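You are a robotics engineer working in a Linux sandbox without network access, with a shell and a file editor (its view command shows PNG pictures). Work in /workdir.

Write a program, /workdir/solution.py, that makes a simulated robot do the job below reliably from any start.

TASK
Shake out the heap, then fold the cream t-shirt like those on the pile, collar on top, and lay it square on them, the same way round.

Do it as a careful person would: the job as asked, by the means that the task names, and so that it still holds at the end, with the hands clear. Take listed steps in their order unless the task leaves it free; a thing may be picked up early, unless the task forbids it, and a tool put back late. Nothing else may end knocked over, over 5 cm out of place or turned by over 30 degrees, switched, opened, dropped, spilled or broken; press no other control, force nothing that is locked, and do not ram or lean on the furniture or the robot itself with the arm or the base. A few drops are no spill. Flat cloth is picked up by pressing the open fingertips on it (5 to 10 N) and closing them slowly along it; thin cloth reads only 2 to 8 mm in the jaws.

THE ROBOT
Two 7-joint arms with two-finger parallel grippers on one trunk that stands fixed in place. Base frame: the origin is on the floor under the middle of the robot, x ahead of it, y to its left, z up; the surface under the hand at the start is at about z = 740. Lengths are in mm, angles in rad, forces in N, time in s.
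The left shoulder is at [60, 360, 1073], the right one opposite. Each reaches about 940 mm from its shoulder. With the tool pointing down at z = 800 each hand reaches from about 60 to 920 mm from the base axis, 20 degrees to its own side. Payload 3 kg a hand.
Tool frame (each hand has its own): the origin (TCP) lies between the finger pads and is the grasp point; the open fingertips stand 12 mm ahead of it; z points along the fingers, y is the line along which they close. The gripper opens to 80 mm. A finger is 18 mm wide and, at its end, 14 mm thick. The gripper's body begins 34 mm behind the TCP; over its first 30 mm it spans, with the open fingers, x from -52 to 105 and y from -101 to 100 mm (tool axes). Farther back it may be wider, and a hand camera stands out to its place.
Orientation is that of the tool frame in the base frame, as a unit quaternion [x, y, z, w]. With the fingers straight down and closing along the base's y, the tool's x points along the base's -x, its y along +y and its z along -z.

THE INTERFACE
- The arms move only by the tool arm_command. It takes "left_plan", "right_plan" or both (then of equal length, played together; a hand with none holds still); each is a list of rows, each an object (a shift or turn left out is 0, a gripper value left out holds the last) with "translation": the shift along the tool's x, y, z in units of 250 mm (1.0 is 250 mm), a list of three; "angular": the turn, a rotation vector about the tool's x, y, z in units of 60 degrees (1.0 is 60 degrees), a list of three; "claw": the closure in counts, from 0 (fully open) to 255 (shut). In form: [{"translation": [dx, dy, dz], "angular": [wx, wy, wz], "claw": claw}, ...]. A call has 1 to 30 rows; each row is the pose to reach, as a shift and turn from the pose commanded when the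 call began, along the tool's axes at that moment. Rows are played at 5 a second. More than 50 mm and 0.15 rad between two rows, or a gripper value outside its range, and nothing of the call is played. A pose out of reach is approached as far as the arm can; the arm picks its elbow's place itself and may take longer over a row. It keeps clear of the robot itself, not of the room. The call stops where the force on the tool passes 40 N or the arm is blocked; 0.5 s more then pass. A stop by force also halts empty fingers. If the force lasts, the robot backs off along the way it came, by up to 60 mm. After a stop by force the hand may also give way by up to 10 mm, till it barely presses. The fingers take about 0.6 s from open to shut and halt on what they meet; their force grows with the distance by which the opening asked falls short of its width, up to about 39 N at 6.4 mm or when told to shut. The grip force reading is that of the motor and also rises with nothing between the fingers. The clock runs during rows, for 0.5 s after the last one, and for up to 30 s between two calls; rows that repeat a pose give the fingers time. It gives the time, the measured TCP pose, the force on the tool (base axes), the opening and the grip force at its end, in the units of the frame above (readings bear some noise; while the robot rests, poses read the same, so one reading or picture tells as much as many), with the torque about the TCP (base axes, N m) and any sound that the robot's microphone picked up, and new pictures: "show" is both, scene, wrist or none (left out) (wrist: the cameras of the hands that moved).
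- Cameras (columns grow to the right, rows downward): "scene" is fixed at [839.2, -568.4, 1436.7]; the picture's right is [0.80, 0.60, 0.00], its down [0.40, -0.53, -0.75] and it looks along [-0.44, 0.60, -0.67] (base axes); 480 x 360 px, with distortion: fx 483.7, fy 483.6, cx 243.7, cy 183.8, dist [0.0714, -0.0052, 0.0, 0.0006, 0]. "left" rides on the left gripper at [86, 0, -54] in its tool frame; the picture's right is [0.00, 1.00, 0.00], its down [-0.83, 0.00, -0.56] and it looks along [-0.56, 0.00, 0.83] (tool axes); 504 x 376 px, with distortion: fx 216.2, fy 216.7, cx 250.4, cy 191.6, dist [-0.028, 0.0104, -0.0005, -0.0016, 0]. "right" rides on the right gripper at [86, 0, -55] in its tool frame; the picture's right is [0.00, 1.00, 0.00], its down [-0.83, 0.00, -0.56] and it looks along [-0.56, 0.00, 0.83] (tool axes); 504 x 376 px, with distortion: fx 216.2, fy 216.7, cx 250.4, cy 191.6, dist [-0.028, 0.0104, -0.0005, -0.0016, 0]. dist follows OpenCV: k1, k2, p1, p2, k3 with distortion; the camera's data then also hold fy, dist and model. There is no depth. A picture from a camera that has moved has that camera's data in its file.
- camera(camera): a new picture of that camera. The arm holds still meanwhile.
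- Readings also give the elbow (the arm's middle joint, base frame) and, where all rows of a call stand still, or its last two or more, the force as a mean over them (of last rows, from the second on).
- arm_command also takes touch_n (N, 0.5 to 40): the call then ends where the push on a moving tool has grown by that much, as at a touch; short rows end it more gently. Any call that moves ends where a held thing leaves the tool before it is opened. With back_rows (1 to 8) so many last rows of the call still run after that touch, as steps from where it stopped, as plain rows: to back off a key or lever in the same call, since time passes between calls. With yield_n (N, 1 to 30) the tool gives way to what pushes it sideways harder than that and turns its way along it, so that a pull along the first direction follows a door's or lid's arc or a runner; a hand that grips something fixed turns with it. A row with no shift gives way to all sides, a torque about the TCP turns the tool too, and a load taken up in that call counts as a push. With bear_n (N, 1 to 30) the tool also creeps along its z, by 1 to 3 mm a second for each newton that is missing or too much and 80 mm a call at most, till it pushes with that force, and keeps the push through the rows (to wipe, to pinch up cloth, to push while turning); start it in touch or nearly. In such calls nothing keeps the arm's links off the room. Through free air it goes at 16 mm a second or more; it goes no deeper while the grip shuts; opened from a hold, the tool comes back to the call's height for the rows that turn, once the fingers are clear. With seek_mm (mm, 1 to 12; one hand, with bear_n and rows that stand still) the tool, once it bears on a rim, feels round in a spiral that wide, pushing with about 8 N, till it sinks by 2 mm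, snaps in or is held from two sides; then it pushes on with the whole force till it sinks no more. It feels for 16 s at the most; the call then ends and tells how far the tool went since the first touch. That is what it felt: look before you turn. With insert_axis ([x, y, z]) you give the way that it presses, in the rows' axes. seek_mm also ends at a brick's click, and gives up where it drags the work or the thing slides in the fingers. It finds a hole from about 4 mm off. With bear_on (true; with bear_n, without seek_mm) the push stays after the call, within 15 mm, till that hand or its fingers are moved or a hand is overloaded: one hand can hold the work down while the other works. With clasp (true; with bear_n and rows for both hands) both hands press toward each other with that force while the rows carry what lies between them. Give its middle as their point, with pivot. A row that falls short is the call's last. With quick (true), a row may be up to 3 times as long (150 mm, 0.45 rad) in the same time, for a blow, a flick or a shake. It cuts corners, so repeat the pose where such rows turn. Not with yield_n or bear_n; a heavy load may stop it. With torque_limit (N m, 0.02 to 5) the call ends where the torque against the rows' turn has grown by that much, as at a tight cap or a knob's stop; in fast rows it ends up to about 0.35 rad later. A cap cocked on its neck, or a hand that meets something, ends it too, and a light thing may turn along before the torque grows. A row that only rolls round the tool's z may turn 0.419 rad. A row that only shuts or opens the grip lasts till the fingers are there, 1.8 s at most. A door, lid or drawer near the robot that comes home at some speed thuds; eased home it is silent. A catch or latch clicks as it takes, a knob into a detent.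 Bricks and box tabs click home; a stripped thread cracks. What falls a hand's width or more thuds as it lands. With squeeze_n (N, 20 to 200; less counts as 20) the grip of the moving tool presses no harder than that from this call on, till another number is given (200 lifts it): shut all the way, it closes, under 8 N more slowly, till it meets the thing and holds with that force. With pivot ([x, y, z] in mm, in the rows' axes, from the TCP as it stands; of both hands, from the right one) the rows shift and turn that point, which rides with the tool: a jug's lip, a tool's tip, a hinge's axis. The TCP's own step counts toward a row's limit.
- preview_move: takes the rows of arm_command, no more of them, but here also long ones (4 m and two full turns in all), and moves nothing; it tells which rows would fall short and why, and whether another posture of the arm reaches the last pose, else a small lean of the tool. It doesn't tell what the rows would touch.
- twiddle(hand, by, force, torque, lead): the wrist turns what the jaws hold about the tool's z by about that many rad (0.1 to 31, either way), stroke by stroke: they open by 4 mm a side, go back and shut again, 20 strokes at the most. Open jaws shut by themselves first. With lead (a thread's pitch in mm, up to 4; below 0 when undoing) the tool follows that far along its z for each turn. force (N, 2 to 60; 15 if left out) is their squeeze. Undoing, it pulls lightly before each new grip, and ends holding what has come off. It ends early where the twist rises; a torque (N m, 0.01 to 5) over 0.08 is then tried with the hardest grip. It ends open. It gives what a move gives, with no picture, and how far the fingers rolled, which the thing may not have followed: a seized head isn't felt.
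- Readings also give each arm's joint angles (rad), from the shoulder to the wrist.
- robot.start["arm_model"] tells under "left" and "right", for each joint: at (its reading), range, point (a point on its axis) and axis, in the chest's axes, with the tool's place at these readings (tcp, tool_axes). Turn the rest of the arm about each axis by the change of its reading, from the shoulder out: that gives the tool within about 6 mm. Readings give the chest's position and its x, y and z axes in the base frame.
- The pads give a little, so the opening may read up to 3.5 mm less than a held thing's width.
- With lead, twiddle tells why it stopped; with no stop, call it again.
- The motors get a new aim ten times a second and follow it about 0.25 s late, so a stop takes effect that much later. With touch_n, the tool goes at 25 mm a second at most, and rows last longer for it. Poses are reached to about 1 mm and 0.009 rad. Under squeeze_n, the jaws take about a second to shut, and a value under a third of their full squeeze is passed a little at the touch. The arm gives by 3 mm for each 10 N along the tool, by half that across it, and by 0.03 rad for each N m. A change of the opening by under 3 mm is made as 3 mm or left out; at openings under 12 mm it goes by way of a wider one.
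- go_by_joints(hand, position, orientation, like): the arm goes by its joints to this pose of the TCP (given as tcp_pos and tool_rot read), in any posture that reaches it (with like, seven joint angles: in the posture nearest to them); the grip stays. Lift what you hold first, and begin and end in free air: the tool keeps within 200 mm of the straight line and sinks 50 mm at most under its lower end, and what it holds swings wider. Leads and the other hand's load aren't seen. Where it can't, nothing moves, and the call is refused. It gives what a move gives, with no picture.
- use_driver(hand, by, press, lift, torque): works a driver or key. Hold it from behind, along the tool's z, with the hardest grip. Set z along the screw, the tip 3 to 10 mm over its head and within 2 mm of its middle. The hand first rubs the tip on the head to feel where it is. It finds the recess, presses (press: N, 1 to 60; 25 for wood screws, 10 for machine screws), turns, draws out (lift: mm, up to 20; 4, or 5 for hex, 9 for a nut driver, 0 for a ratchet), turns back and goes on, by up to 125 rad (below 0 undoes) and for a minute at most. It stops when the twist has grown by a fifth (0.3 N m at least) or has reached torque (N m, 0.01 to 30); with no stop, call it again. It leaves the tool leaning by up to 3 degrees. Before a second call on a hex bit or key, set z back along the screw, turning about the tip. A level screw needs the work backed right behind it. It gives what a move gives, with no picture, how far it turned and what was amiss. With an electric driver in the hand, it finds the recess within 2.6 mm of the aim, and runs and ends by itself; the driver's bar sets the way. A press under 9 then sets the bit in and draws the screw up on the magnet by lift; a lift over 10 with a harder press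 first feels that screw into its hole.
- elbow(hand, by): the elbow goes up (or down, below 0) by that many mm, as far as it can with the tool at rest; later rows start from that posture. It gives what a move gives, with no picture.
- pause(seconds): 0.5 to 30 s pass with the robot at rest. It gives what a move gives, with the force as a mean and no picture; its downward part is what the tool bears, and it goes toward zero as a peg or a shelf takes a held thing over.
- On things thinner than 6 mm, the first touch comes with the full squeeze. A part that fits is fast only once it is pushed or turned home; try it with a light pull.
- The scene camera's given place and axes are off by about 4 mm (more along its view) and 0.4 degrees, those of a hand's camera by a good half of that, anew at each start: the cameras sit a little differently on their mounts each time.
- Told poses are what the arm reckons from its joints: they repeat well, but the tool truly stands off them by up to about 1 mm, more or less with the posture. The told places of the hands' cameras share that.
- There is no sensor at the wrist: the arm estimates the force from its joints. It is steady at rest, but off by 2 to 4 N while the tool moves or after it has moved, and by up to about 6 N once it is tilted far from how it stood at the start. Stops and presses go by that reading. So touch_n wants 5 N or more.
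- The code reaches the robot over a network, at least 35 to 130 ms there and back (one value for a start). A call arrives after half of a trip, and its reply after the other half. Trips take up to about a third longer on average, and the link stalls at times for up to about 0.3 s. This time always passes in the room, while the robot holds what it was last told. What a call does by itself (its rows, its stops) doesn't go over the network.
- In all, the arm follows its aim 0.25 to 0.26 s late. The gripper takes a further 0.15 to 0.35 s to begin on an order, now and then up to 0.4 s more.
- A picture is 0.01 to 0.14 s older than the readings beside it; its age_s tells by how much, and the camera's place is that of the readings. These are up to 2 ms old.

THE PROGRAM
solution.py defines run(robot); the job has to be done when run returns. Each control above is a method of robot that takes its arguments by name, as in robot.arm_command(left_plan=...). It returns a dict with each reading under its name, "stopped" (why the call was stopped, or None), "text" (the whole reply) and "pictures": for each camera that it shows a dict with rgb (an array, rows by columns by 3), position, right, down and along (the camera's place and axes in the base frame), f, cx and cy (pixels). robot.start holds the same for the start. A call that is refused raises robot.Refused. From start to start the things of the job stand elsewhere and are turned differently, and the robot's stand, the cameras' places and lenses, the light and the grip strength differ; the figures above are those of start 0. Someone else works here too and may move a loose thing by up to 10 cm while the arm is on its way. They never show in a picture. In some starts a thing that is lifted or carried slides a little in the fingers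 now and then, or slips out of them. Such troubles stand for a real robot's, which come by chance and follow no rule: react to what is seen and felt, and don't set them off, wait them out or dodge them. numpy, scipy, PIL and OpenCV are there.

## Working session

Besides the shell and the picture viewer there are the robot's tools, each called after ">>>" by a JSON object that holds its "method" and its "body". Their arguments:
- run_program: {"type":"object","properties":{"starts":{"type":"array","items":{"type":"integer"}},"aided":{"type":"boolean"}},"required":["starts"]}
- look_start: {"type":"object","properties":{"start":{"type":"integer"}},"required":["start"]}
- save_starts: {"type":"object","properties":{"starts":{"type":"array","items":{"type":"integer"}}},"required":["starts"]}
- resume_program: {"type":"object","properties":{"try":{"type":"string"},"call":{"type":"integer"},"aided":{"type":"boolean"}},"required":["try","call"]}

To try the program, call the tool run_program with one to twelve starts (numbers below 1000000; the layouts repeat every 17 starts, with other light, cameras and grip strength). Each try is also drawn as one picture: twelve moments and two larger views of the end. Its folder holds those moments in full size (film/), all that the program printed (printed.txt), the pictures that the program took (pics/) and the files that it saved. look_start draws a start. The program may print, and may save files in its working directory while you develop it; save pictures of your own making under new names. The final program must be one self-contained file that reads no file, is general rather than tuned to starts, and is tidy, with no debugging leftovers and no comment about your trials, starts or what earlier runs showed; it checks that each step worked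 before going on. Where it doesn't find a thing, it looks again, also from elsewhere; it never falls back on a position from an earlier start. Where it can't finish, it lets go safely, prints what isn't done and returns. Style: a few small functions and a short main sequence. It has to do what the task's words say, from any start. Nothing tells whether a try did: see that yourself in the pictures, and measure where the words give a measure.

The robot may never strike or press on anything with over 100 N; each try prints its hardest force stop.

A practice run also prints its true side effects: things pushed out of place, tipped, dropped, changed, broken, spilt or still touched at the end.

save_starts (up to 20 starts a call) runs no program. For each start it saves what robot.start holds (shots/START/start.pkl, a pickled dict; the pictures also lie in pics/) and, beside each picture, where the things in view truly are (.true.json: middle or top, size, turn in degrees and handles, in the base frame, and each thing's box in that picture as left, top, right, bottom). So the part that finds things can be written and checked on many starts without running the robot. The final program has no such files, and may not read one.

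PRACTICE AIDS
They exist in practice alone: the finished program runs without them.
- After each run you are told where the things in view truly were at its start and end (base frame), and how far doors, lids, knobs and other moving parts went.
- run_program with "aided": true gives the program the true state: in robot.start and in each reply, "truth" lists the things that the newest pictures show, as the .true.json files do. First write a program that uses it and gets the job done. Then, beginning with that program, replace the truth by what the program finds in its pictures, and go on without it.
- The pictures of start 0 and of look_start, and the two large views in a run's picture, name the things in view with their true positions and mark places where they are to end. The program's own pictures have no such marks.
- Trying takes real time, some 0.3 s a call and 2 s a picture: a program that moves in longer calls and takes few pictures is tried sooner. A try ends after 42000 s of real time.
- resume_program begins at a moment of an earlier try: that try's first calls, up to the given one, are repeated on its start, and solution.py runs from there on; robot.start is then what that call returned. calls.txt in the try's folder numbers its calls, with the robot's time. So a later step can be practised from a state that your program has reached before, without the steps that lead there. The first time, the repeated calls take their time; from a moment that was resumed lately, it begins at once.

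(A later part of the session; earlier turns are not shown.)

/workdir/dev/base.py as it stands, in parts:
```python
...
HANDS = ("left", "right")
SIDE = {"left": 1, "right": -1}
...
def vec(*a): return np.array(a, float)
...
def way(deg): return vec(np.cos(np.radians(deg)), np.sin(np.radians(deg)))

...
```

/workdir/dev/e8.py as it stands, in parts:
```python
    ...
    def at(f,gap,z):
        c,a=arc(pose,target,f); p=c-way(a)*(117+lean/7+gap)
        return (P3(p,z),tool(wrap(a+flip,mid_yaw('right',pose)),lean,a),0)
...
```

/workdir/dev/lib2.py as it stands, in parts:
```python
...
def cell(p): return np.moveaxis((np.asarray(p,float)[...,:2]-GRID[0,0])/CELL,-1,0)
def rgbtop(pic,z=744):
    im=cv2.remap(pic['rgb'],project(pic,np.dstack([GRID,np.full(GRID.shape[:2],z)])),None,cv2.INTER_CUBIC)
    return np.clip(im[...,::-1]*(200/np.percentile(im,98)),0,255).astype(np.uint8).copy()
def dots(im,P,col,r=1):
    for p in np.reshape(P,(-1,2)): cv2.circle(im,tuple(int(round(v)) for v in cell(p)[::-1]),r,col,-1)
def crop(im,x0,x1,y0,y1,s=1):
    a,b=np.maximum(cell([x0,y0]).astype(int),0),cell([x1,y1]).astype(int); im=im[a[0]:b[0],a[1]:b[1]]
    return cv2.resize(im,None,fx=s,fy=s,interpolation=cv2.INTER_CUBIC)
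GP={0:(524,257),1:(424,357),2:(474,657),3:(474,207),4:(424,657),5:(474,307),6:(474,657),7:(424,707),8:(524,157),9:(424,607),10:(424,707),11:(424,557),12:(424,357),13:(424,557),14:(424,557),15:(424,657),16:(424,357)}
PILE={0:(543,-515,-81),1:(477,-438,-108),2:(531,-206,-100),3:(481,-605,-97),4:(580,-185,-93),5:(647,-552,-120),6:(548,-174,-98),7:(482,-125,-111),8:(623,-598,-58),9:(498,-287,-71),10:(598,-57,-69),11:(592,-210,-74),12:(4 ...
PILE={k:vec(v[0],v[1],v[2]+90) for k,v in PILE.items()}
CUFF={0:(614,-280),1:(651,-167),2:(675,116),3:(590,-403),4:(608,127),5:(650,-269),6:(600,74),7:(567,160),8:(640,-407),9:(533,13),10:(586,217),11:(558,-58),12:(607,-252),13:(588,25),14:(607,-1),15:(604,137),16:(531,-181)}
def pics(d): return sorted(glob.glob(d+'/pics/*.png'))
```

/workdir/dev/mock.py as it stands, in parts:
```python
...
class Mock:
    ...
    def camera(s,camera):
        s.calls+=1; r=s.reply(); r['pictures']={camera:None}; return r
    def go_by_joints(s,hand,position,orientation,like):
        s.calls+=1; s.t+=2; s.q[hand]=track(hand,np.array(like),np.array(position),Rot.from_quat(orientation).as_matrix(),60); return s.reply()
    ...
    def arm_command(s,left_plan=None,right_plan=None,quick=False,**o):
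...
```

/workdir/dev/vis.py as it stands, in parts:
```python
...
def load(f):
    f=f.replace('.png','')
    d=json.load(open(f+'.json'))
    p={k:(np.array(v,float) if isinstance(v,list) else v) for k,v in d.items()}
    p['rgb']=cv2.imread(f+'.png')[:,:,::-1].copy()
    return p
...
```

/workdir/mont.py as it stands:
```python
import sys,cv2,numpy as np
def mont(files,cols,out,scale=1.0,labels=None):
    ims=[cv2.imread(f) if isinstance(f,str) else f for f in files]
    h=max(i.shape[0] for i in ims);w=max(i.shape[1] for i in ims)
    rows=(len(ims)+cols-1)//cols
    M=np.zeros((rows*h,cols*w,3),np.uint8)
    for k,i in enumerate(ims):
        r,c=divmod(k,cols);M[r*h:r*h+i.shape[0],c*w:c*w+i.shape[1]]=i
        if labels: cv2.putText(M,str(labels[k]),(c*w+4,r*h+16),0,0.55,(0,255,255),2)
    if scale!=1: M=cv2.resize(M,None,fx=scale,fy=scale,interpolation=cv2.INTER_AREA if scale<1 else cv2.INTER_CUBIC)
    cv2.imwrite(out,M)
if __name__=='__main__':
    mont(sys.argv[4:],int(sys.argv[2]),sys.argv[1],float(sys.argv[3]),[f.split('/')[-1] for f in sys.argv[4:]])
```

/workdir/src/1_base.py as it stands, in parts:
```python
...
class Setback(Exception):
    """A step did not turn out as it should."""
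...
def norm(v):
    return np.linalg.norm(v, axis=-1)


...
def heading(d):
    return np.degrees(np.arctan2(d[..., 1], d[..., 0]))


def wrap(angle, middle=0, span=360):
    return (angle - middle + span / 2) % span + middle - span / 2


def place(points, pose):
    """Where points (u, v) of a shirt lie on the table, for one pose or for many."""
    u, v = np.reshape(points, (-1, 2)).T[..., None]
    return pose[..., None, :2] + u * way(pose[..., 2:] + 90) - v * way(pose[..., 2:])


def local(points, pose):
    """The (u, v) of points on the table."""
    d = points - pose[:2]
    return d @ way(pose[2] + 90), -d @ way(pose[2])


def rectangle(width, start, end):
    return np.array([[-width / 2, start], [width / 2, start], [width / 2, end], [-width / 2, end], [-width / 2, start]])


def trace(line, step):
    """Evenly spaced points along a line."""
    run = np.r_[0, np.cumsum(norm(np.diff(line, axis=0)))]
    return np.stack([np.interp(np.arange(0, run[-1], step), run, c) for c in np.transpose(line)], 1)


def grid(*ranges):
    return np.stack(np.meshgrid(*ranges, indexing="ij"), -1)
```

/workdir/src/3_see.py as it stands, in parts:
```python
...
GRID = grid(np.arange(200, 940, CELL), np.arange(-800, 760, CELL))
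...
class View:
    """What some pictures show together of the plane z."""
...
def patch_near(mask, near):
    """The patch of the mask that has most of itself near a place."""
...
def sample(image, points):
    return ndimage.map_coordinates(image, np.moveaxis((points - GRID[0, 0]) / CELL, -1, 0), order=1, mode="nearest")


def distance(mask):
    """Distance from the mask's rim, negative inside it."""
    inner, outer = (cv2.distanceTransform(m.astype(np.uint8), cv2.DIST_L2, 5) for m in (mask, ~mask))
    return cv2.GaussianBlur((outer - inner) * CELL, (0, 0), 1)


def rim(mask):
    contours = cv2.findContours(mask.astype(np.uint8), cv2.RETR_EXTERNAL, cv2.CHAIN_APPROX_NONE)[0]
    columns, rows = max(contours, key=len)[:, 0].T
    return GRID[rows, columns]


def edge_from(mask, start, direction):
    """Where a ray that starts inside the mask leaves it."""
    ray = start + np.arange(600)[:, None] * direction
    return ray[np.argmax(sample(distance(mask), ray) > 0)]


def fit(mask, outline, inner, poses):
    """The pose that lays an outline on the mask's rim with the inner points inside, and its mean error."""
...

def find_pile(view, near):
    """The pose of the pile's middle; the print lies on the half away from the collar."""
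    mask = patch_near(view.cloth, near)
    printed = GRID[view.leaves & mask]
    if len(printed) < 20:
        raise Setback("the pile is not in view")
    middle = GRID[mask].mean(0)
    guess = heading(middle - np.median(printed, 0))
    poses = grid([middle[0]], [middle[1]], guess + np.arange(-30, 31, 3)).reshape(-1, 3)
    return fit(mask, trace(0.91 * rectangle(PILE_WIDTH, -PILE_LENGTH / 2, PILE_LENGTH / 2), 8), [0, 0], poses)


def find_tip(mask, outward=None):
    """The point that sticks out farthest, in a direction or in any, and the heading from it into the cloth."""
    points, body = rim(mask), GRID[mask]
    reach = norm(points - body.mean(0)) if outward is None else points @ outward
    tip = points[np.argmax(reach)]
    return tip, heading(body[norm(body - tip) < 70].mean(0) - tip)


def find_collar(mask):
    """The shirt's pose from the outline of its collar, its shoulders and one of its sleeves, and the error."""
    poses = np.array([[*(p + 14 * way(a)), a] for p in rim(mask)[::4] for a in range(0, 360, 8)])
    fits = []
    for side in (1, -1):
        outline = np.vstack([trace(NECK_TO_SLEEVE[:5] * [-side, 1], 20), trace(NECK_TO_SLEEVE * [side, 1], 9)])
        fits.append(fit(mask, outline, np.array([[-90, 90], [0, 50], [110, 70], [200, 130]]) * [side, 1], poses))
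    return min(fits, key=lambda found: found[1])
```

View /tmp/b.png

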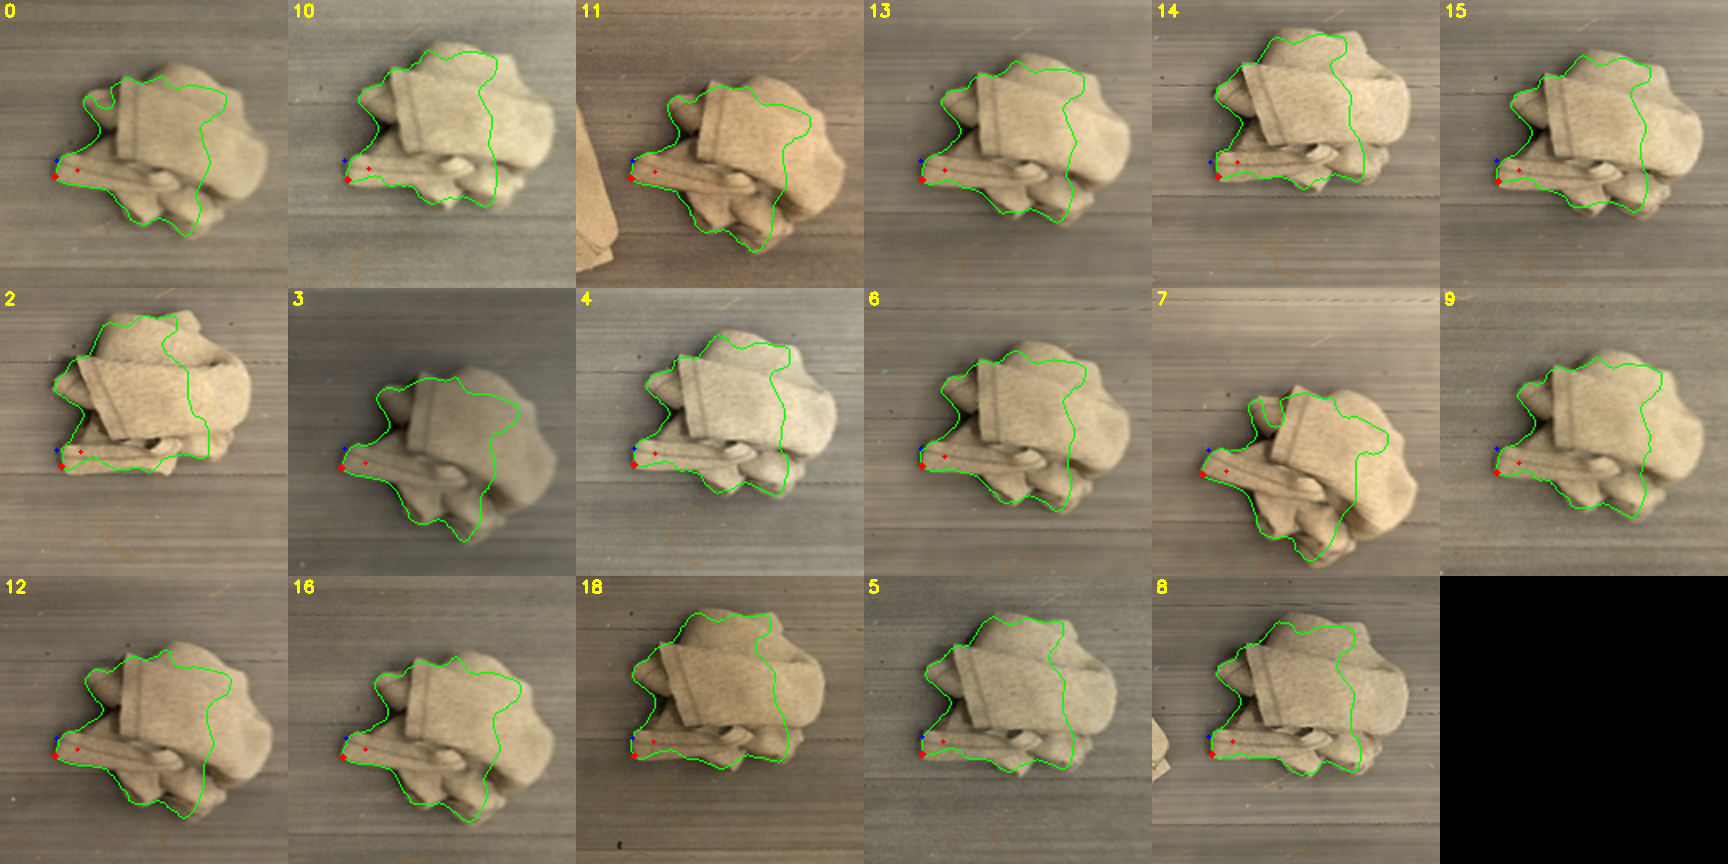

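```bash
cd /workdir && python3 - <<'E'
s=open('src/3_see.py').read()
a=s.index('def find_tip'); b=s.index('def find_collar')
s=s[:a]+'''def find_tip(mask, outward=None):
    """The end that sticks out farthest, in a direction or in any, and the heading from it into the cloth."""
    points, body = rim(mask), GRID[mask]
    if outward is None:
        depth = distance(mask)
        reach = sample(distance(depth < max(-40, 0.7 * depth.min())), points)
    else:
        reach = points @ outward
    tip = body[norm(body - points[np.argmax(reach)]) < 30].mean(0)
    return tip, heading(body[norm(body - tip) < 50].mean(0) - tip)


'''+s[b:]
s+='''def find_flat(mask, guess):
    """The pose of a shirt that lies spread out, with the errors of its body's outline and of each sleeve's."""
    half = [trace(NECK_TO_SLEEVE[:5], 12), trace([[HALF_BODY, 240], [HALF_BODY, SHIRT_LENGTH], [0, SHIRT_LENGTH]], 14)]
    outline = np.vstack([part * [side, 1] for part in half for side in (1, -1)])
    poses = guess + grid(range(-60, 61, 15), range(-60, 61, 15), range(-12, 13, 3)).reshape(-1, 3)
    pose, error = fit(mask, outline, [0, 240], poses)
    sleeves = [sample(distance(mask), place(trace(NECK_TO_SLEEVE[4:], 10) * [side, 1], pose)) for side in (1, -1)]
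    return pose, error, [np.mean(abs(off)) for off in sleeves]


'''
open('src/3_see.py','w').write(s)
E
cat > /tmp/sv.py <<'E'
exec(open('/workdir/dev/lib2.py').read())
out=[]
for d in sorted(glob.glob('/workdir/runs/019_*')+glob.glob('/workdir/runs/020_*')):
    n=int(d.split('start')[1]); k=n%17; P=[load(f) for f in pics(d)[3:8]]
    v=View(P[2:4]); u,w=local(GRID,PILE[k]); m=patch_near(v.footprint&((abs(u)>125)|(abs(w)>140)),vec(*CUFF[k])+[0,110])
    tip,yaw=find_tip(m); pts=rim(m); r=sample(distance(distance(m)<-40),pts); r2=r[norm(pts-tip)>70].max()
    out.append(f'{n}:{(tip-CUFF[k]).round().astype(int).tolist()},{yaw:.0f},{r.max():.0f}/{r2:.0f}')
print(*out)
ims=[];lab=[]
for n in (14,31,48,65,82,99,116,133,150):
    d=f'/workdir/runs/017_start{n}'; L=[f for f in pics(d) if 'left' in f][1:]
    for i in (0,1):
        F=pics(d); j=F.index(L[i]); P=[load(f) for f in F[j:j+2]]
        v=View(P); u,w=local(GRID,PILE[14]); m=patch_near(v.cloth&((abs(u)>125)|(abs(w)>140))&(GRID[...,1]<515),vec(500,100))
        if i==0:
            t=time.time(); pose,e=find_collar(m); print(n,'collar',pose.round(),round(e,1),'leaves',(v.leaves&m).sum(),round(time.time()-t,1),end=' '); continue
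        pose,e,sl=find_flat(m,vec(720,-60,-30)); print('flat',pose.round(),round(e,1),np.round(sl),'leaves',(v.leaves&m).sum())
        im=rgbtop(P[0])//2+rgbtop(P[1])//2; im[v.leaves]=(255,0,255); dots(im,rim(m),(0,255,0),0)
        for s in(1,-1): dots(im,place(trace(np.vstack([NECK_TO_SLEEVE,[[175,185],[173,478],[0,478]]]),10)*[s,1],pose),(0,0,255),1)
        ims.append(crop(im,200,820,-300,400,1.5)); lab.append(n)
mont(ims,3,'/tmp/a.png',1,lab)
E
python3 /tmp/sv.py
```

```text
0:[14, 13],102,86/76 10:[11, 15],110,78/74 11:[14, 12],99,86/74 13:[15, 14],109,81/72 14:[6, 22],120,75/71 15:[14, 13],107,81/73 2:[10, 18],126,79/73 3:[18, 10],98,85/74 4:[9, 13],113,80/74 6:[12, 15],106,82/73 7:[25, 7],94,84/79 9:[19, 12],110,84/71 12:[17, 13],103,88/71 15:[14, 14],109,80/72 16:[17, 11],103,86/75 18:[11, 11],125,76/71 21:[13, 15],113,78/71 31:[10, 13],125,76/71 38:[14, 13],110,79/75 48:[5, 19],115,76/69 5:[10, 13],118,79/70 6:[13, 16],111,82/73 65:[6, 19],123,75/70 8:[12, 16],117,76/75
14 collar [537. 283. 133.] 3.9 leaves 0 0.2 flat [737.  -6. -22.] 6.8 [65.  9.] leaves 200
31 collar [526. 275. 134.] 3.9 leaves 0 0.3 flat [719. -72. -30.] 7.3 [31. 55.] leaves 245
48 collar [524. 267. 137.] 3.8 leaves 0 0.2 flat [715. -48. -29.] 3.6 [31. 21.] leaves 254
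65 collar [524. 280. 134.] 4.3 leaves 0 0.2 flat [722. -62. -31.] 6.8 [36. 26.] leaves 222
82 collar [539. 283. 134.] 1.6 leaves 0 0.2 flat [726. -63. -30.] 6.5 [31. 67.] leaves 291
99 collar [531. 281. 134.] 1.9 leaves 0 0.2 flat [721. -57. -30.] 5.1 [40. 30.] leaves 322
116 collar [573. 265.  43.] 1.7 leaves 0 0.2 flat [721. -57. -30.] 5.2 [ 8. 19.] leaves 395
133 collar [563. 263.  44.] 2.5 leaves 0 0.2 flat [733. -63. -36.] 3.3 [51. 12.] leaves 210
150 collar [527. 274. 135.] 2.3 leaves 0 0.2 flat [713. -56. -30.] 3.6 [16. 15.] leaves 185
```

View /tmp/a.png

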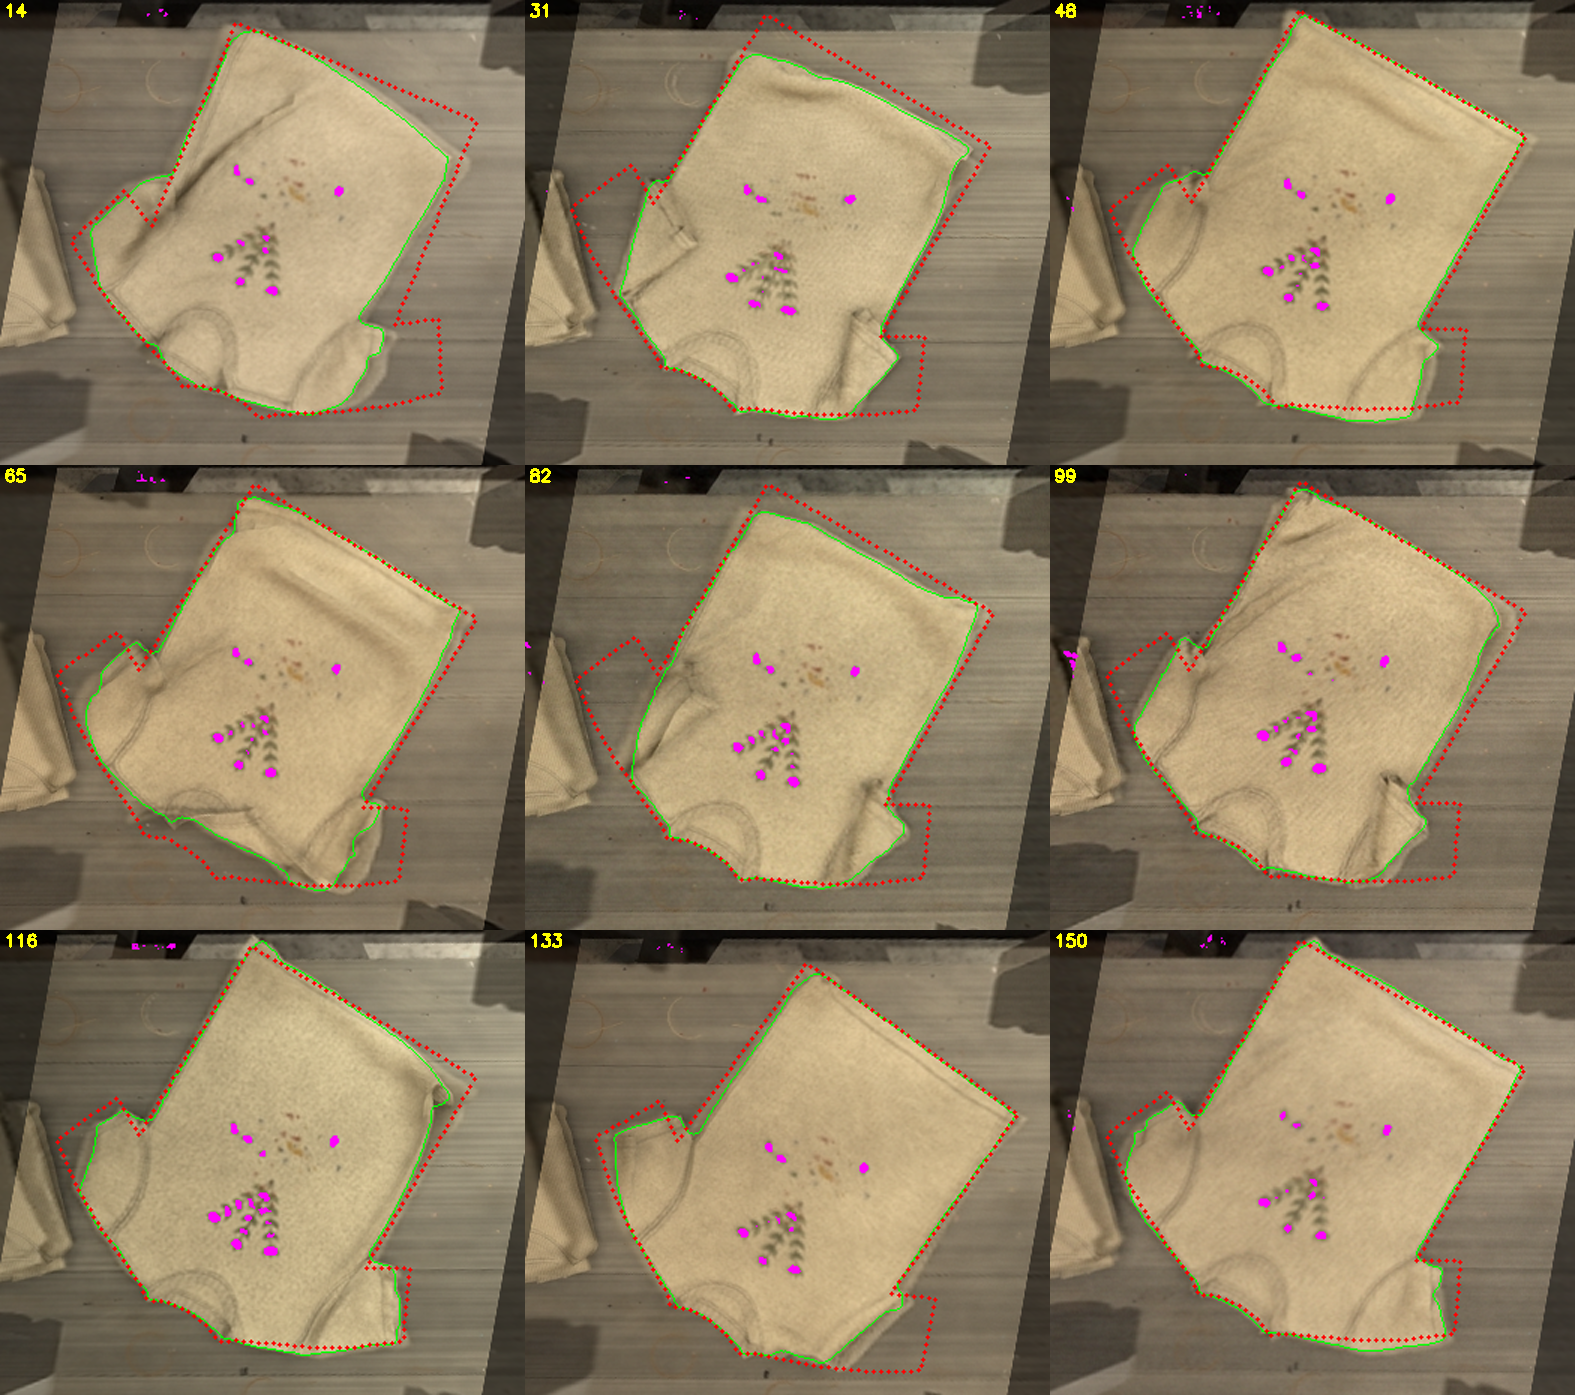

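```bash
cd /workdir && cat > /tmp/sv.py <<'E'
exec(open('/workdir/dev/lib2.py').read())
ims=[];lab=[]
for n in (31,48,99,133,150,116,14,65):
    d=f'/workdir/runs/017_start{n}'; L=[f for f in pics(d) if 'left' in f][1:]
    F=pics(d); j=F.index(L[-2]); P=[load(f) for f in F[j:j+2]]
    v=View(P,748); u,w=local(GRID,PILE[14]); m=patch_near(v.cloth&((abs(u)>125)|(abs(w)>140))&(GRID[...,1]<515),vec(500,100))
    pose,e,sl=None,0,0
    c=GRID[m].mean(0); ev=np.linalg.eigh(np.cov(GRID[m].T))[1][:,1]; ev*=np.sign(ev[0]); pose=np.r_[c,heading(ev)]
    U,V=local(rim(m),pose); 
    print(n,pose.round(),'u',U.min().round(),U.max().round(),'v',V.min().round(),V.max().round(),'w',[round(norm(edge_from(m,place([0,x],pose)[0],way(pose[2]+90))-edge_from(m,place([0,x],pose)[0],way(pose[2]-90)))) for x in(-180,-120,-60,0,60,120,180,215)])
    im=rgbtop(P[0],748)//2+rgbtop(P[1],748)//2; dots(im,rim(m),(0,255,0),0)
    pts=place(grid(np.arange(-170,170,1.),np.arange(-290,290,1.)),pose).reshape(340,580,2)
    cc=cell(pts).astype(np.float32); ims.append(cv2.remap(im,cc[...,1],cc[...,0],cv2.INTER_CUBIC).transpose(1,0,2)[:,::-1].copy()); lab.append(n)
mont(ims,4,'/tmp/a.png',1,lab)
E
python3 /tmp/sv.py
```

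```text
31 [500.  32. -29.] u -110.0 101.0 v -236.0 237.0 w [197, 197, 196, 195, 200, 211, 199, 0]
48 [491.  58. -29.] u -102.0 101.0 v -251.0 244.0 w [194, 189, 193, 195, 199, 200, 203, 201]
99 [488.  41. -28.] u -103.0 100.0 v -248.0 239.0 w [198, 195, 193, 188, 190, 197, 203, 195]
133 [525.  65. -38.] u -105.0 100.0 v -248.0 239.0 w [203, 198, 195, 194, 195, 197, 196, 194]
150 [504.  59. -28.] u -123.0 120.0 v -245.0 249.0 w [239, 233, 228, 229, 229, 232, 231, 228]
116 [508.  61. -28.] u -126.0 123.0 v -244.0 247.0 w [245, 239, 236, 238, 240, 238, 236, 229]
14 [502.  62. -28.] u -121.0 121.0 v -235.0 236.0 w [240, 234, 229, 223, 225, 234, 235, 191]
65 [498.  72. -30.] u -121.0 120.0 v -238.0 221.0 w [233, 213, 203, 212, 220, 224, 227, 225]
```

View /tmp/a.png

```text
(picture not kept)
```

```bash
cd /workdir && sed -i 's/cc\[...,1\],cc\[...,0\]/cc[1],cc[0]/' /tmp/sv.py && python3 /tmp/sv.py >/dev/null
```

```text
(no output)
```

View /tmp/a.png

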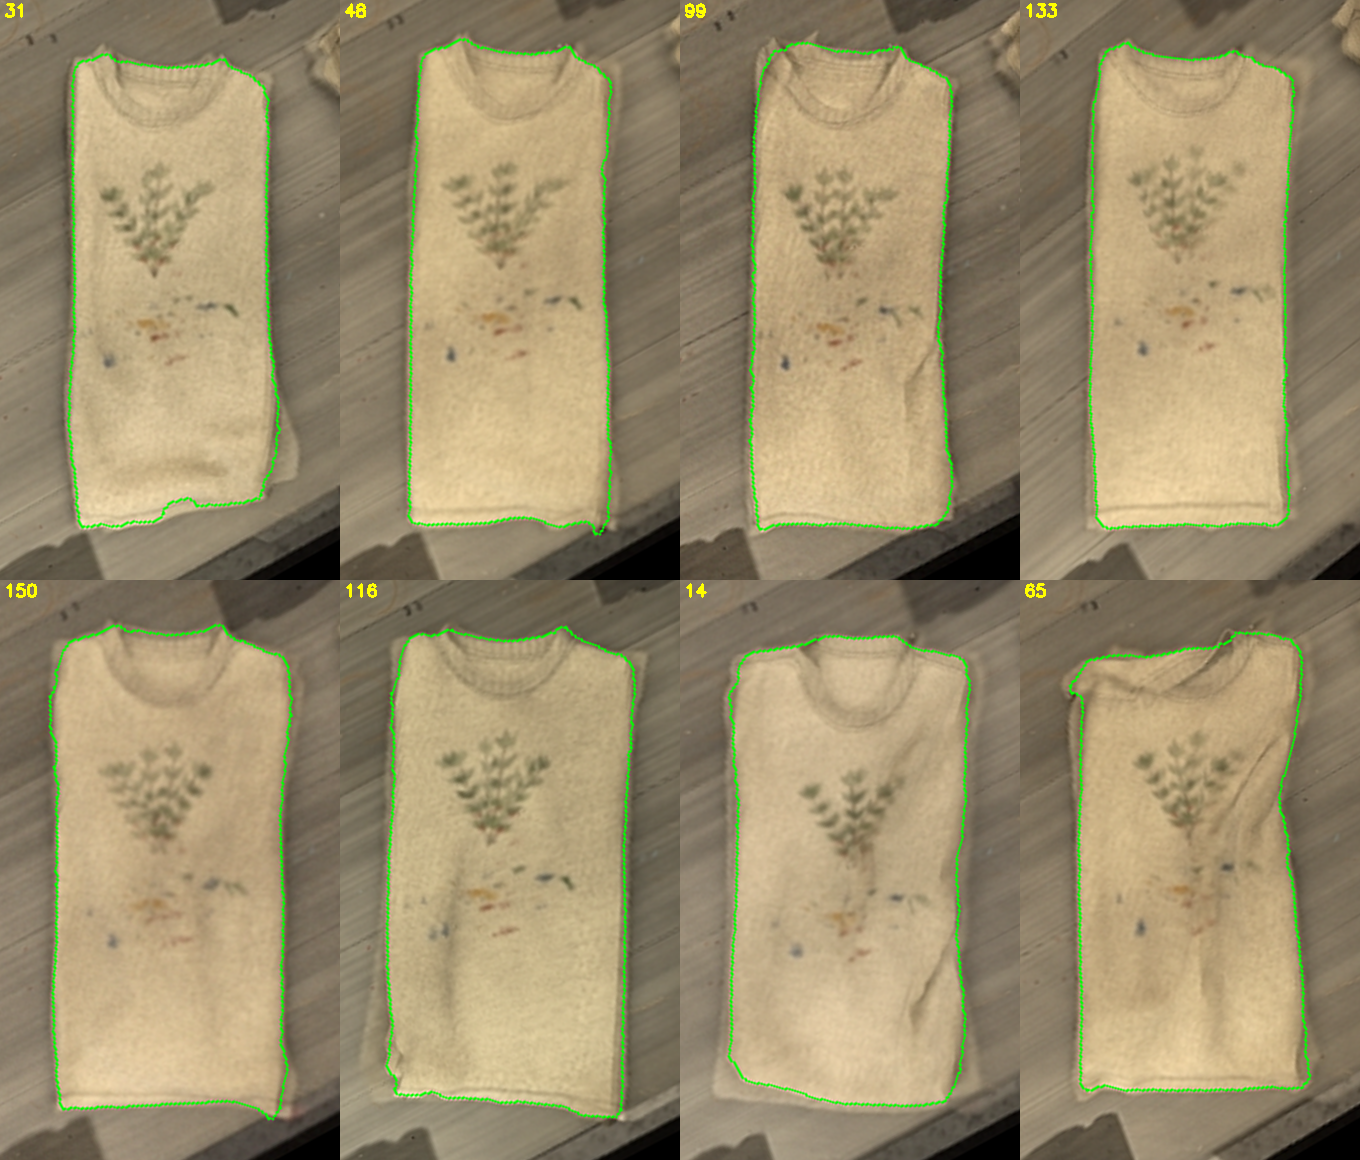

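```bash
cd /workdir && cat > src/2_arms.py <<'E'
# ---------------------------------------------------------------- moving

def tool(yaw, lean=0, towards=0):
    return np.r_[yaw, lean * way(towards)]


def rotation(attitude):
    yaw, ahead, aside = attitude
    return Rotation.from_rotvec([aside, -ahead, 0], degrees=True) * Rotation.from_euler("yz", [180, yaw], degrees=True)


def reach(hand, p):
    return norm(p[..., :2] - ARM_BASE[hand][:2])


def easy_yaw(hand, p):
    """The middle of the wrist's range."""
    return heading(p[:2] - ARM_BASE[hand][:2]) - 45 * SIDE[hand]


def feasible(hand, p, attitude):
    """The attitude, turned into the wrist's range and leaned as far as the arm needs to get to p."""
    middle, d = easy_yaw(hand, p), p - ARM_BASE[hand]
    attitude = np.r_[middle + np.clip(wrap(attitude[0] - middle), -140, 140), attitude[1:]]
    for _ in range(70):
        axis = rotation(attitude).apply([0, 0, 1])
        to_wrist = np.hypot(d @ axis - 210, norm(np.cross(d, axis)) - 88)
        if 238 <= to_wrist <= 695:
            break
        attitude[1:] += way(heading(d)) * (1 if to_wrist > 695 else -1)
    return attitude


class Arms:
    """Moves the hands through stations. A station maps hands to (position, attitude, opening); None keeps a value."""

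    def __init__(self, robot):
        self.robot, self.reading = robot, robot.start
        self.yaw = {h: easy_yaw(h, self.position(h)) for h in HANDS}
        self.opening = {h: OPEN for h in HANDS}

    def position(self, hand):
        return np.array(self.reading[hand + "_tcp_pos"], float)

    def orientation(self, hand):
        return Rotation.from_quat(self.reading[hand + "_tool_rot"])

    def state(self, hand):
        """Position, attitude and opening in one row."""
        axis = self.orientation(hand).apply([0, 0, 1])
        attitude = tool(0, np.degrees(np.arccos(min(-axis[2], 1))), heading(axis))
        roll = (rotation(attitude).inv() * self.orientation(hand)).as_rotvec(degrees=True)[2]
        return np.r_[self.position(hand), wrap(-roll, self.yaw[hand]), attitude[1:], self.opening[hand]]

    def holds(self, hand):
        return self.opening[hand] == SHUT and self.reading[hand + "_width"] > 1

    def plan(self, hand, rows):
        back = self.orientation(hand).inv()
        return [{"translation": (back.apply(row[:3] - self.position(hand)) / 250).tolist(),
                 "angular": ((back * rotation(row[3:6])).as_rotvec(degrees=True) / 60).tolist(),
                 "claw": round(255 * (1 - row[6] / OPEN))} for row in rows]

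    def play(self, paths, **options):
        """Play rows like those of state(), and check that the hands got there with what they held."""
        for first in range(0, max(map(len, paths.values())), 30):
            part = {h: rows[first:first + 30] for h, rows in paths.items()}
            try:
                self.reading = self.robot.arm_command(**{h + "_plan": self.plan(h, part[h]) for h in part}, **options)
            except self.robot.Refused as refusal:
                raise Setback(f"a move was refused: {refusal}")
            for h, rows in part.items():
                nearest = rows[np.argmin(norm(rows[::-1, :3] - self.position(h))) * -1 - 1]
                self.yaw[h], self.opening[h] = nearest[3], rows[-1, 6]
            if any(self.opening[h] == SHUT and not self.holds(h) for h in part):
                raise Setback("a hand does not hold the shirt")
            if self.reading["stopped"] and "touch_n" in options:
                return
            if self.reading["stopped"] or any(norm(self.position(h) - part[h][-1, :3]) > 25 for h in part):
                raise Setback(f"a move ended early: {self.reading['stopped'] or 'out of reach'}")

    def go(self, *stations, step=47, turn=0.135, rest=0, **options):
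        """Go through the stations in one sweep that starts and ends gently, then rest for some rows."""
        routes = {h: [self.state(h)] for h in HANDS if any(h in station for station in stations)}
        marks = [0]
        for station in stations:
            rows = 1e-3
            for h, route in routes.items():
                start, goal = route[-1], route[-1].copy()
                for part, value in zip((slice(0, 3), slice(3, 6), 6), station.get(h, ())):
                    if value is not None:
                        goal[part] = value
                goal[3:6] = feasible(h, goal[:3], goal[3:6])
                turns = [rotation(a) for a in np.linspace(start[3:6], goal[3:6], 9)]
                swing = 8 * max((a.inv() * b).magnitude() for a, b in zip(turns, turns[1:]))
                rows = max(rows, norm(goal[:3] - start[:3]) / step, swing / turn)
                route.append(goal)
            marks.append(marks[-1] + rows)
        pace = np.r_[0.35, 0.7, np.ones(max(int(np.ceil(marks[-1])) - 2, 0)), 0.65, 0.3]
        times = marks[-1] * np.r_[np.cumsum(pace) / pace.sum(), np.ones(rest)]
        self.play({h: np.stack([np.interp(times, marks, c) for c in np.transpose(route)], 1) for h, route in routes.items()},
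                  **options)

    def shifted(self, hands, shift):
        return {h: (self.position(h) + shift,) for h in hands}

    def shake(self, hands, stroke, times):
        swing = np.outer([0.5, 0.5, -0.5, -0.5] * times + [0, 0], np.r_[stroke, 0, 0, 0, 0])
        self.play({h: self.state(h) + swing for h in hands}, quick=True)

    def pinch(self, station, opening, draw=None):
        """Press the open fingertips on the cloth and close them slowly along it, drawing each hand a little if asked."""
        self.go(*({h: (p + [0, 0, up], attitude, opening) for h, (p, attitude) in station.items()} for up in (80, 13)))
        closed = vec(0, 0, 0, 0, 0.25, 0.5, 0.75, 1)
        paths = {}
        for h, (p, _) in station.items():
            paths[h] = np.r_[p, self.state(h)[3:6], opening] + np.outer(closed, np.r_[draw[h] if draw else (0, 0), 0, 0, 0, 0, -opening])
            paths[h][0, 2] += 5
        self.play(paths, bear_n=7.5)

    def release(self, hands):
        """Open a little, so that the fingers don't push the cloth aside, and rise."""
        self.play({h: np.tile(np.r_[self.state(h)[:6] + [0, 0, 1, 0, 0, 0], 32], (2, 1)) for h in hands})
        self.go(self.shifted(hands, [0, 0, 70]))

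    def unwind(self, hand):
        """Bring an elbow that has drifted sideways back on top."""
        joints = np.array(self.reading[hand + "_joint angles"])
        if abs(joints[2]) > 0.5:
            like = np.r_[joints[0] + joints[2], joints[1], 0, joints[3], 0, joints[5:]]
            try:
                self.reading = self.robot.go_by_joints(hand=hand, position=self.position(hand).tolist(),
                                                       orientation=self.orientation(hand).as_quat().tolist(), like=like.tolist())
            except self.robot.Refused:
                pass

    def pictures(self, station):
        """Go to a station with open hands and take their cameras' pictures."""
        self.go({h: (p, attitude, OPEN) for h, (p, attitude) in station.items()})
        for h in station:
            self.unwind(h)
        return [self.robot.camera(camera=h)["pictures"][h] for h in station]


def facing(points, z, splay=0, lean=(0, 0)):
    """A station with the left and the right hand at two points, their jaws closing across the line between them."""
    inward = heading(points[::-1] - points)
    return {h: (at(p, z), tool(a, splay, a) + np.r_[0, lean]) for h, p, a in zip(HANDS, points, inward)}


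E
cat > src/4_plan.py <<'E'
# ---------------------------------------------------------------- planning

SHOULDER_GRIP = np.array([[156, 67], [-156, 67]], float)
FOLD_LINE, FOLD_ENDS = 101, (48, 456)
SPINE_GRIP = np.array([[82, 0], [-82, 0]], float)


def excess(value, limit):
    return np.maximum(value - limit, 0) ** 2


class Table:
    """The free part of the table, between the pile and the other things, and what is known of the shirt on it."""

    def __init__(self, front, left, pile, shirt):
        self.front, self.left, self.pile, self.shirt = front, left, pile, shirt
        self.pile_home = pile
        self.outward = vec(0, -0.25)

    def off_pile(self, points):
        u, v = local(points, self.pile)
        return np.maximum(abs(u) - PILE_WIDTH / 2, abs(v) - PILE_LENGTH / 2)

    def margin(self, points):
        x, y = np.moveaxis(points, -1, 0)
        edges = [x - self.front + 15, self.front + TABLE_DEPTH - x, self.left - y, y - self.pile[1]]
        return np.min(edges + [self.off_pile(points)], 0)

    def lane(self):
        """The y of a line away from the robot with room for both hands far apart on either side."""
        return min(max(100, self.pile[1] + 280), self.left - 390)

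    def crowding(self, outline, poses):
        return excess(25, self.margin(place(outline, poses))).max(-1)

    def strain(self, points, low=True):
        """How awkward it is to have the left and the right hand at these pairs of points."""
        total = 0
        for k, h in enumerate(HANDS):
            p = points[..., k, :]
            arm, other = p - ARM_BASE[h][:2], points[..., 1 - k, :] - ARM_BASE[h][:2]
            share = np.clip((arm * other).sum(-1) / norm(arm) ** 2, 0, 1)
            far = norm(arm) - (0 if low else 45)
            total += 0.05 * excess(far, 680) + 2 * excess(far, 785) + 0.3 * excess(350, norm(arm))
            total += 0.3 * excess(230, norm(other - share[..., None] * arm))
            if low:
                total += 2 * excess(135, self.left - p[..., 1]) + excess(50, self.off_pile(p))
        return total

    def collar_poses(self):
        return grid(self.front + np.arange(400, 560, 10), np.arange(self.pile[1], self.left, 12), np.arange(-40, 41, 5)).reshape(-1, 3)


def fold_grip(side, order, inset=0):
    """The ends of the fold line on one side of the shirt; order 1 gives the shoulder's end to the left hand."""
    return np.array([[side * (FOLD_LINE - inset), v] for v in FOLD_ENDS[::order]], float)


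FOLDS = [(side, order) for side in (1, -1) for order in (1, -1)]


def plan_strip(table, fold):
    """The cost of the best place to lay the strip with this fold, and that place."""
    poses = table.collar_poses()
    cost = table.crowding(trace(rectangle(270, 10, SHIRT_LENGTH) - [30 * fold[0], 0], 50), poses)
    cost += table.strain(place(fold_grip(*fold), poses)) + table.strain(place(fold_grip(*fold, 250), poses), low=False)
    cost += table.strain(place(SPINE_GRIP + [0, PILE_LENGTH], poses)) + 0.5 * poses[:, 2] ** 2
    return cost.min(), poses[np.argmin(cost)]


def plan_flat(table):
    """Where to spread the shirt so that it lies free and the hands can get at a fold line."""
    poses = table.collar_poses()
    half = np.vstack([NECK_TO_SLEEVE[2:5], [[245, 120], [215, 210], [HALF_BODY, 350], [HALF_BODY, SHIRT_LENGTH]]])
    cost = table.crowding(np.vstack([half, half * [-1, 1]]), poses) + table.strain(place(SHOULDER_GRIP, poses))
    cost += np.min([table.strain(place(fold_grip(*fold), poses)) + plan_strip(table, fold)[0] for fold in FOLDS], 0)
    return poses[np.argmin(cost)]


def overreach(pile):
    """How far the left hand falls short of laying the shirt on a pile with this pose."""
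    far, near = np.moveaxis(reach("left", place([[84, -135], [84, 103]], pile)), -1, 0)
    return np.maximum(far - 855, near - 800)


def pushed(pile, target, share=1.0):
    """The pile's pose part way along the arc on which a push at the middle of its side brings it to the target."""
    chord = target - pile[:2]
    push = pile[2] + 90 * np.sign(wrap(heading(chord) - pile[2]))
    bend = wrap(heading(chord) - push)
    length = norm(chord) * share * np.sinc(bend * share / 180) / np.sinc(bend / 180)
    middle = pile[:2] + length[..., None] * way(push + bend * share)
    return np.concatenate([middle, (pile[2] + 2 * bend * share)[..., None]], -1)


def plan_pile(table):
    """The nearest pose to slide the pile to where both hands can work on it."""
    targets = table.pile[:2] + grid(np.arange(-160, 161, 8), np.arange(40, 330, 8)).reshape(-1, 2)
    poses = pushed(table.pile, targets)
    length, turn = norm(targets - table.pile[:2]), abs(poses[:, 2] - table.pile[2])
    cost = length + excess(overreach(poses), 0) + excess(turn, length / 4.5) + excess(abs(poses[:, 2]), 35)
    return poses[np.argmin(cost + excess(table.front + 170, targets[:, 0]))]


E
python3 - <<'E'
s=open('/workdir/src/3_see.py').read()
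a=s.index('def find_pile'); b=s.index('def find_collar')
s=s[:a]+'''def find_box(view, mask):
    """The middle, width and length of the least rectangle round a patch, heading away from the print on it."""
    leaves = GRID[view.leaves & mask]
    if len(leaves) < 20:
        raise Setback("the print does not show")
    middle, _, angle = cv2.minAreaRect(rim(mask).astype(np.float32))
    pose = np.r_[middle, wrap(angle, heading(middle - np.median(leaves, 0)), 90)]
    return (pose, *np.ptp(local(rim(mask), pose), axis=1))


def find_tip(mask, outward):
    """The end that sticks out most, favouring one direction, and the heading from that end into the cloth."""
    points, body, depth = rim(mask), GRID[mask], distance(mask)
    protrusion = sample(distance(depth < max(-40, 0.7 * depth.min())), points)
    tip = body[norm(body - points[np.argmax(protrusion + points @ outward)]) < 30].mean(0)
    return tip, heading(body[norm(body - tip) < 50].mean(0) - tip)


'''+s[b:]
open('/workdir/src/3_see.py','w').write(s)
E
cat > /tmp/sv.py <<'E'
exec(open('/workdir/dev/lib2.py').read())
E=[]
for d in sorted(glob.glob('/workdir/runs/019_*')+glob.glob('/workdir/runs/020_*')):
    n=int(d.split('start')[1]); k=n%17; P=[load(f) for f in pics(d)[3:8]]
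    v=View(P[4:5],PILE_TOP); pose,w,l=find_box(v,patch_near(v.cloth,PILE[k][:2])); E.append([*local(pose[:2],PILE[k]),wrap(pose[2]-PILE[k][2]),w,l])
print(np.mean(E,0).round(1),np.std(E,0).round(1),np.min(E,0).round(1),np.max(E,0).round(1))
ims=[];lab=[]
for k in range(17):
    T=Table(GP[k][0]-189,GP[k][1]-35,PILE[k],None); t=time.time()
    flat=plan_flat(T); c=[T.strain(place(fold_grip(*f),flat))+plan_strip(T,f)[0] for f in FOLDS]; f=FOLDS[np.argmin(c)]
    work=plan_pile(T) if overreach(T.pile)>0 else T.pile
    T2=Table(T.front,T.left,work,None); cs,strip=plan_strip(T2,f)
    print(k,'lane',T.lane(),'flat',flat,'fold',f,np.round(c),'strip',strip,round(cs),'over',overreach(T.pile).round(),'work',work.round(),round(time.time()-t,2),
      'R',[int(reach(h,p)) for P in (place(SHOULDER_GRIP,flat),place(fold_grip(*f),flat),place(fold_grip(*f,250),strip),place(fold_grip(*f),strip)) for h,p in zip(HANDS,P)])
    im=np.zeros(GRID.shape[:2]+(3,),np.uint8); im[T.margin(GRID)>0]=60
    for p,col in((T.pile,(200,200,200)),(work,(200,100,200))): dots(im,place(trace(rectangle(215,-122,122),8),p),col)
    for s in(1,-1): dots(im,place(trace(np.vstack([NECK_TO_SLEEVE,[[175,185],[173,478],[0,478]]]),10)*[s,1],flat),(0,0,255),1)
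    dots(im,place(trace(rectangle(210,0,486),10),strip),(0,255,0))
    for P,r in((place(fold_grip(*f),flat),6),(place(fold_grip(*f),strip),4),(place(fold_grip(*f,250),strip),3)):
        dots(im,P[0],(255,120,0),r); dots(im,P[1],(0,220,255),r)
    ims.append(cv2.resize(im,None,fx=.55,fy=.55,interpolation=cv2.INTER_AREA)); lab.append(k)
mont(ims,4,'/tmp/a.png',1,lab)
E
python3 /tmp/sv.py
```

```text
[-1.500e+00  3.000e+00 -1.000e-01  2.041e+02  2.261e+02] [2.5 2.1 0.8 2.8 2. ] [ -7.   -2.   -1.6 201.2 222.6] [  2.9   7.    1.3 214.5 230.6]
0 lane -168 flat [825. -83. -15.] fold (-1, -1) [23291. 15751. 25555.  3811.] strip [ 815. -211.  -25.] 3610 over 124.0 work [ 511. -403.   23.] 0.56 R [790, 675, 517, 718, 472, 832, 556, 673]
1 lane -68 flat [745.  18. -10.] fold (-1, -1) [11088.  6889.  4493.  2925.] strip [ 725. -122.  -20.] 2980 over 96.0 work [ 493. -350.   -3.] 0.57 R [669, 637, 423, 683, 342, 778, 466, 606]
2 lane 100 flat [775. 154.   5.] fold (-1, 1) [ 8359. 36780.  4175.  6584.] strip [765. 310.  35.] 3737 over -55.0 work [ 531. -206.  -10.] 0.59 R [637, 749, 744, 460, 581, 584, 741, 507]
3 lane -218 flat [ 775. -125.   -5.] fold (1, -1) [ 9370.  4073. 25938.  6901.] strip [ 805. -269.  -30.] 4540 over 206.0 work [ 465. -437.   18.] 0.55 R [736, 640, 437, 756, 597, 629, 508, 780]
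4 lane 100 flat [735. 199.  10.] fold (-1, 1) [ 7066. 36412.  3273.  8106.] strip [735. 235.  30.] 3224 over -46.0 work [ 580. -185.   -3.] 0.62 R [582, 748, 699, 451, 559, 536, 723, 432]
5 lane -118 flat [795. -48. -15.] fold (-1, -1) [15326. 10592. 10228.  3192.] strip [765. -32. -10.] 4552 over 319.0 work [ 655. -296.   26.] 0.61 R [750, 654, 471, 700, 327, 837, 476, 682]
6 lane 106.0 flat [785. 186.  10.] fold (-1, 1) [ 7210. 49309.  4267. 13297.] strip [755. 366.  40.] 3966 over -67.0 work [ 548. -174.   -8.] 0.62 R [632, 784, 750, 470, 569, 601, 730, 543]
7 lane 155.0 flat [725. 211.   5.] fold (-1, 1) [12050. 47462.  5403.  8785.] strip [765. 403.  40.] 4813 over -119.0 work [ 482. -125.  -21.] 0.61 R [584, 736, 675, 483, 586, 639, 736, 575]
8 lane -268 flat [ 815. -166.   -5.] fold (1, -1) [24873.  6252. 60591.  9411.] strip [ 825. -202.  -15.] 10341 over 235.0 work [ 527. -406.   21.] 0.49 R [790, 676, 494, 775, 653, 680, 492, 791]
9 lane 100 flat [755.  97.  15.] fold (1, 1) [3039. 9325. 3603. 9751.] strip [725. 145.  20.] 2917 over -104.0 work [ 498. -287.   19.] 0.65 R [603, 730, 647, 492, 766, 355, 601, 487]
10 lane 223.0 flat [705. 315.  10.] fold (-1, 1) [14898. 88689.  5001. 27401.] strip [715. 327.  35.] 3757 over -158.0 work [598. -57.  21.] 0.56 R [560, 791, 633, 540, 533, 581, 688, 482]
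11 lane 100 flat [735. 198.  10.] fold (-1, 1) [ 6803. 35613.  3235.  8165.] strip [735. 222.  30.] 3188 over -73.0 work [ 592. -210.   16.] 0.58 R [582, 747, 699, 450, 559, 524, 728, 424]
12 lane -68 flat [745.   9. -10.] fold (-1, -1) [10458.  5900.  4412.  2923.] strip [ 725. -143.  -20.] 2921 over 210.0 work [ 499. -395.   16.] 0.68 R [672, 633, 430, 679, 354, 767, 485, 601]
13 lane 100 flat [755.  98. -10.] fold (-1, -1) [16556. 24307.  6309.  3645.] strip [735. -70. -25.] 3524 over -130.0 work [ 419. -190.  -18.] 0.61 R [663, 679, 363, 729, 340, 824, 395, 628]
14 lane 100 flat [745.  81.  15.] fold (1, 1) [ 2950.  6271.  3597. 10024.] strip [725. 141.  20.] 2917 over -24.0 work [ 544. -327.   12.] 0.71 R [597, 714, 642, 473, 768, 353, 601, 484]
15 lane 118.0 flat [735. 210.  10.] fold (-1, 1) [ 7744. 43046.  3423.  9216.] strip [725. 246.  30.] 3343 over -54.0 work [ 552. -162.  -15.] 0.63 R [581, 753, 694, 460, 549, 543, 710, 432]
16 lane -68 flat [745.   8. -10.] fold (-1, -1) [10400.  5818.  4404.  2924.] strip [ 725. -116.  -20.] 3018 over 97.0 work [ 506. -356.    3.] 0.63 R [672, 633, 431, 679, 339, 781, 461, 608]
```

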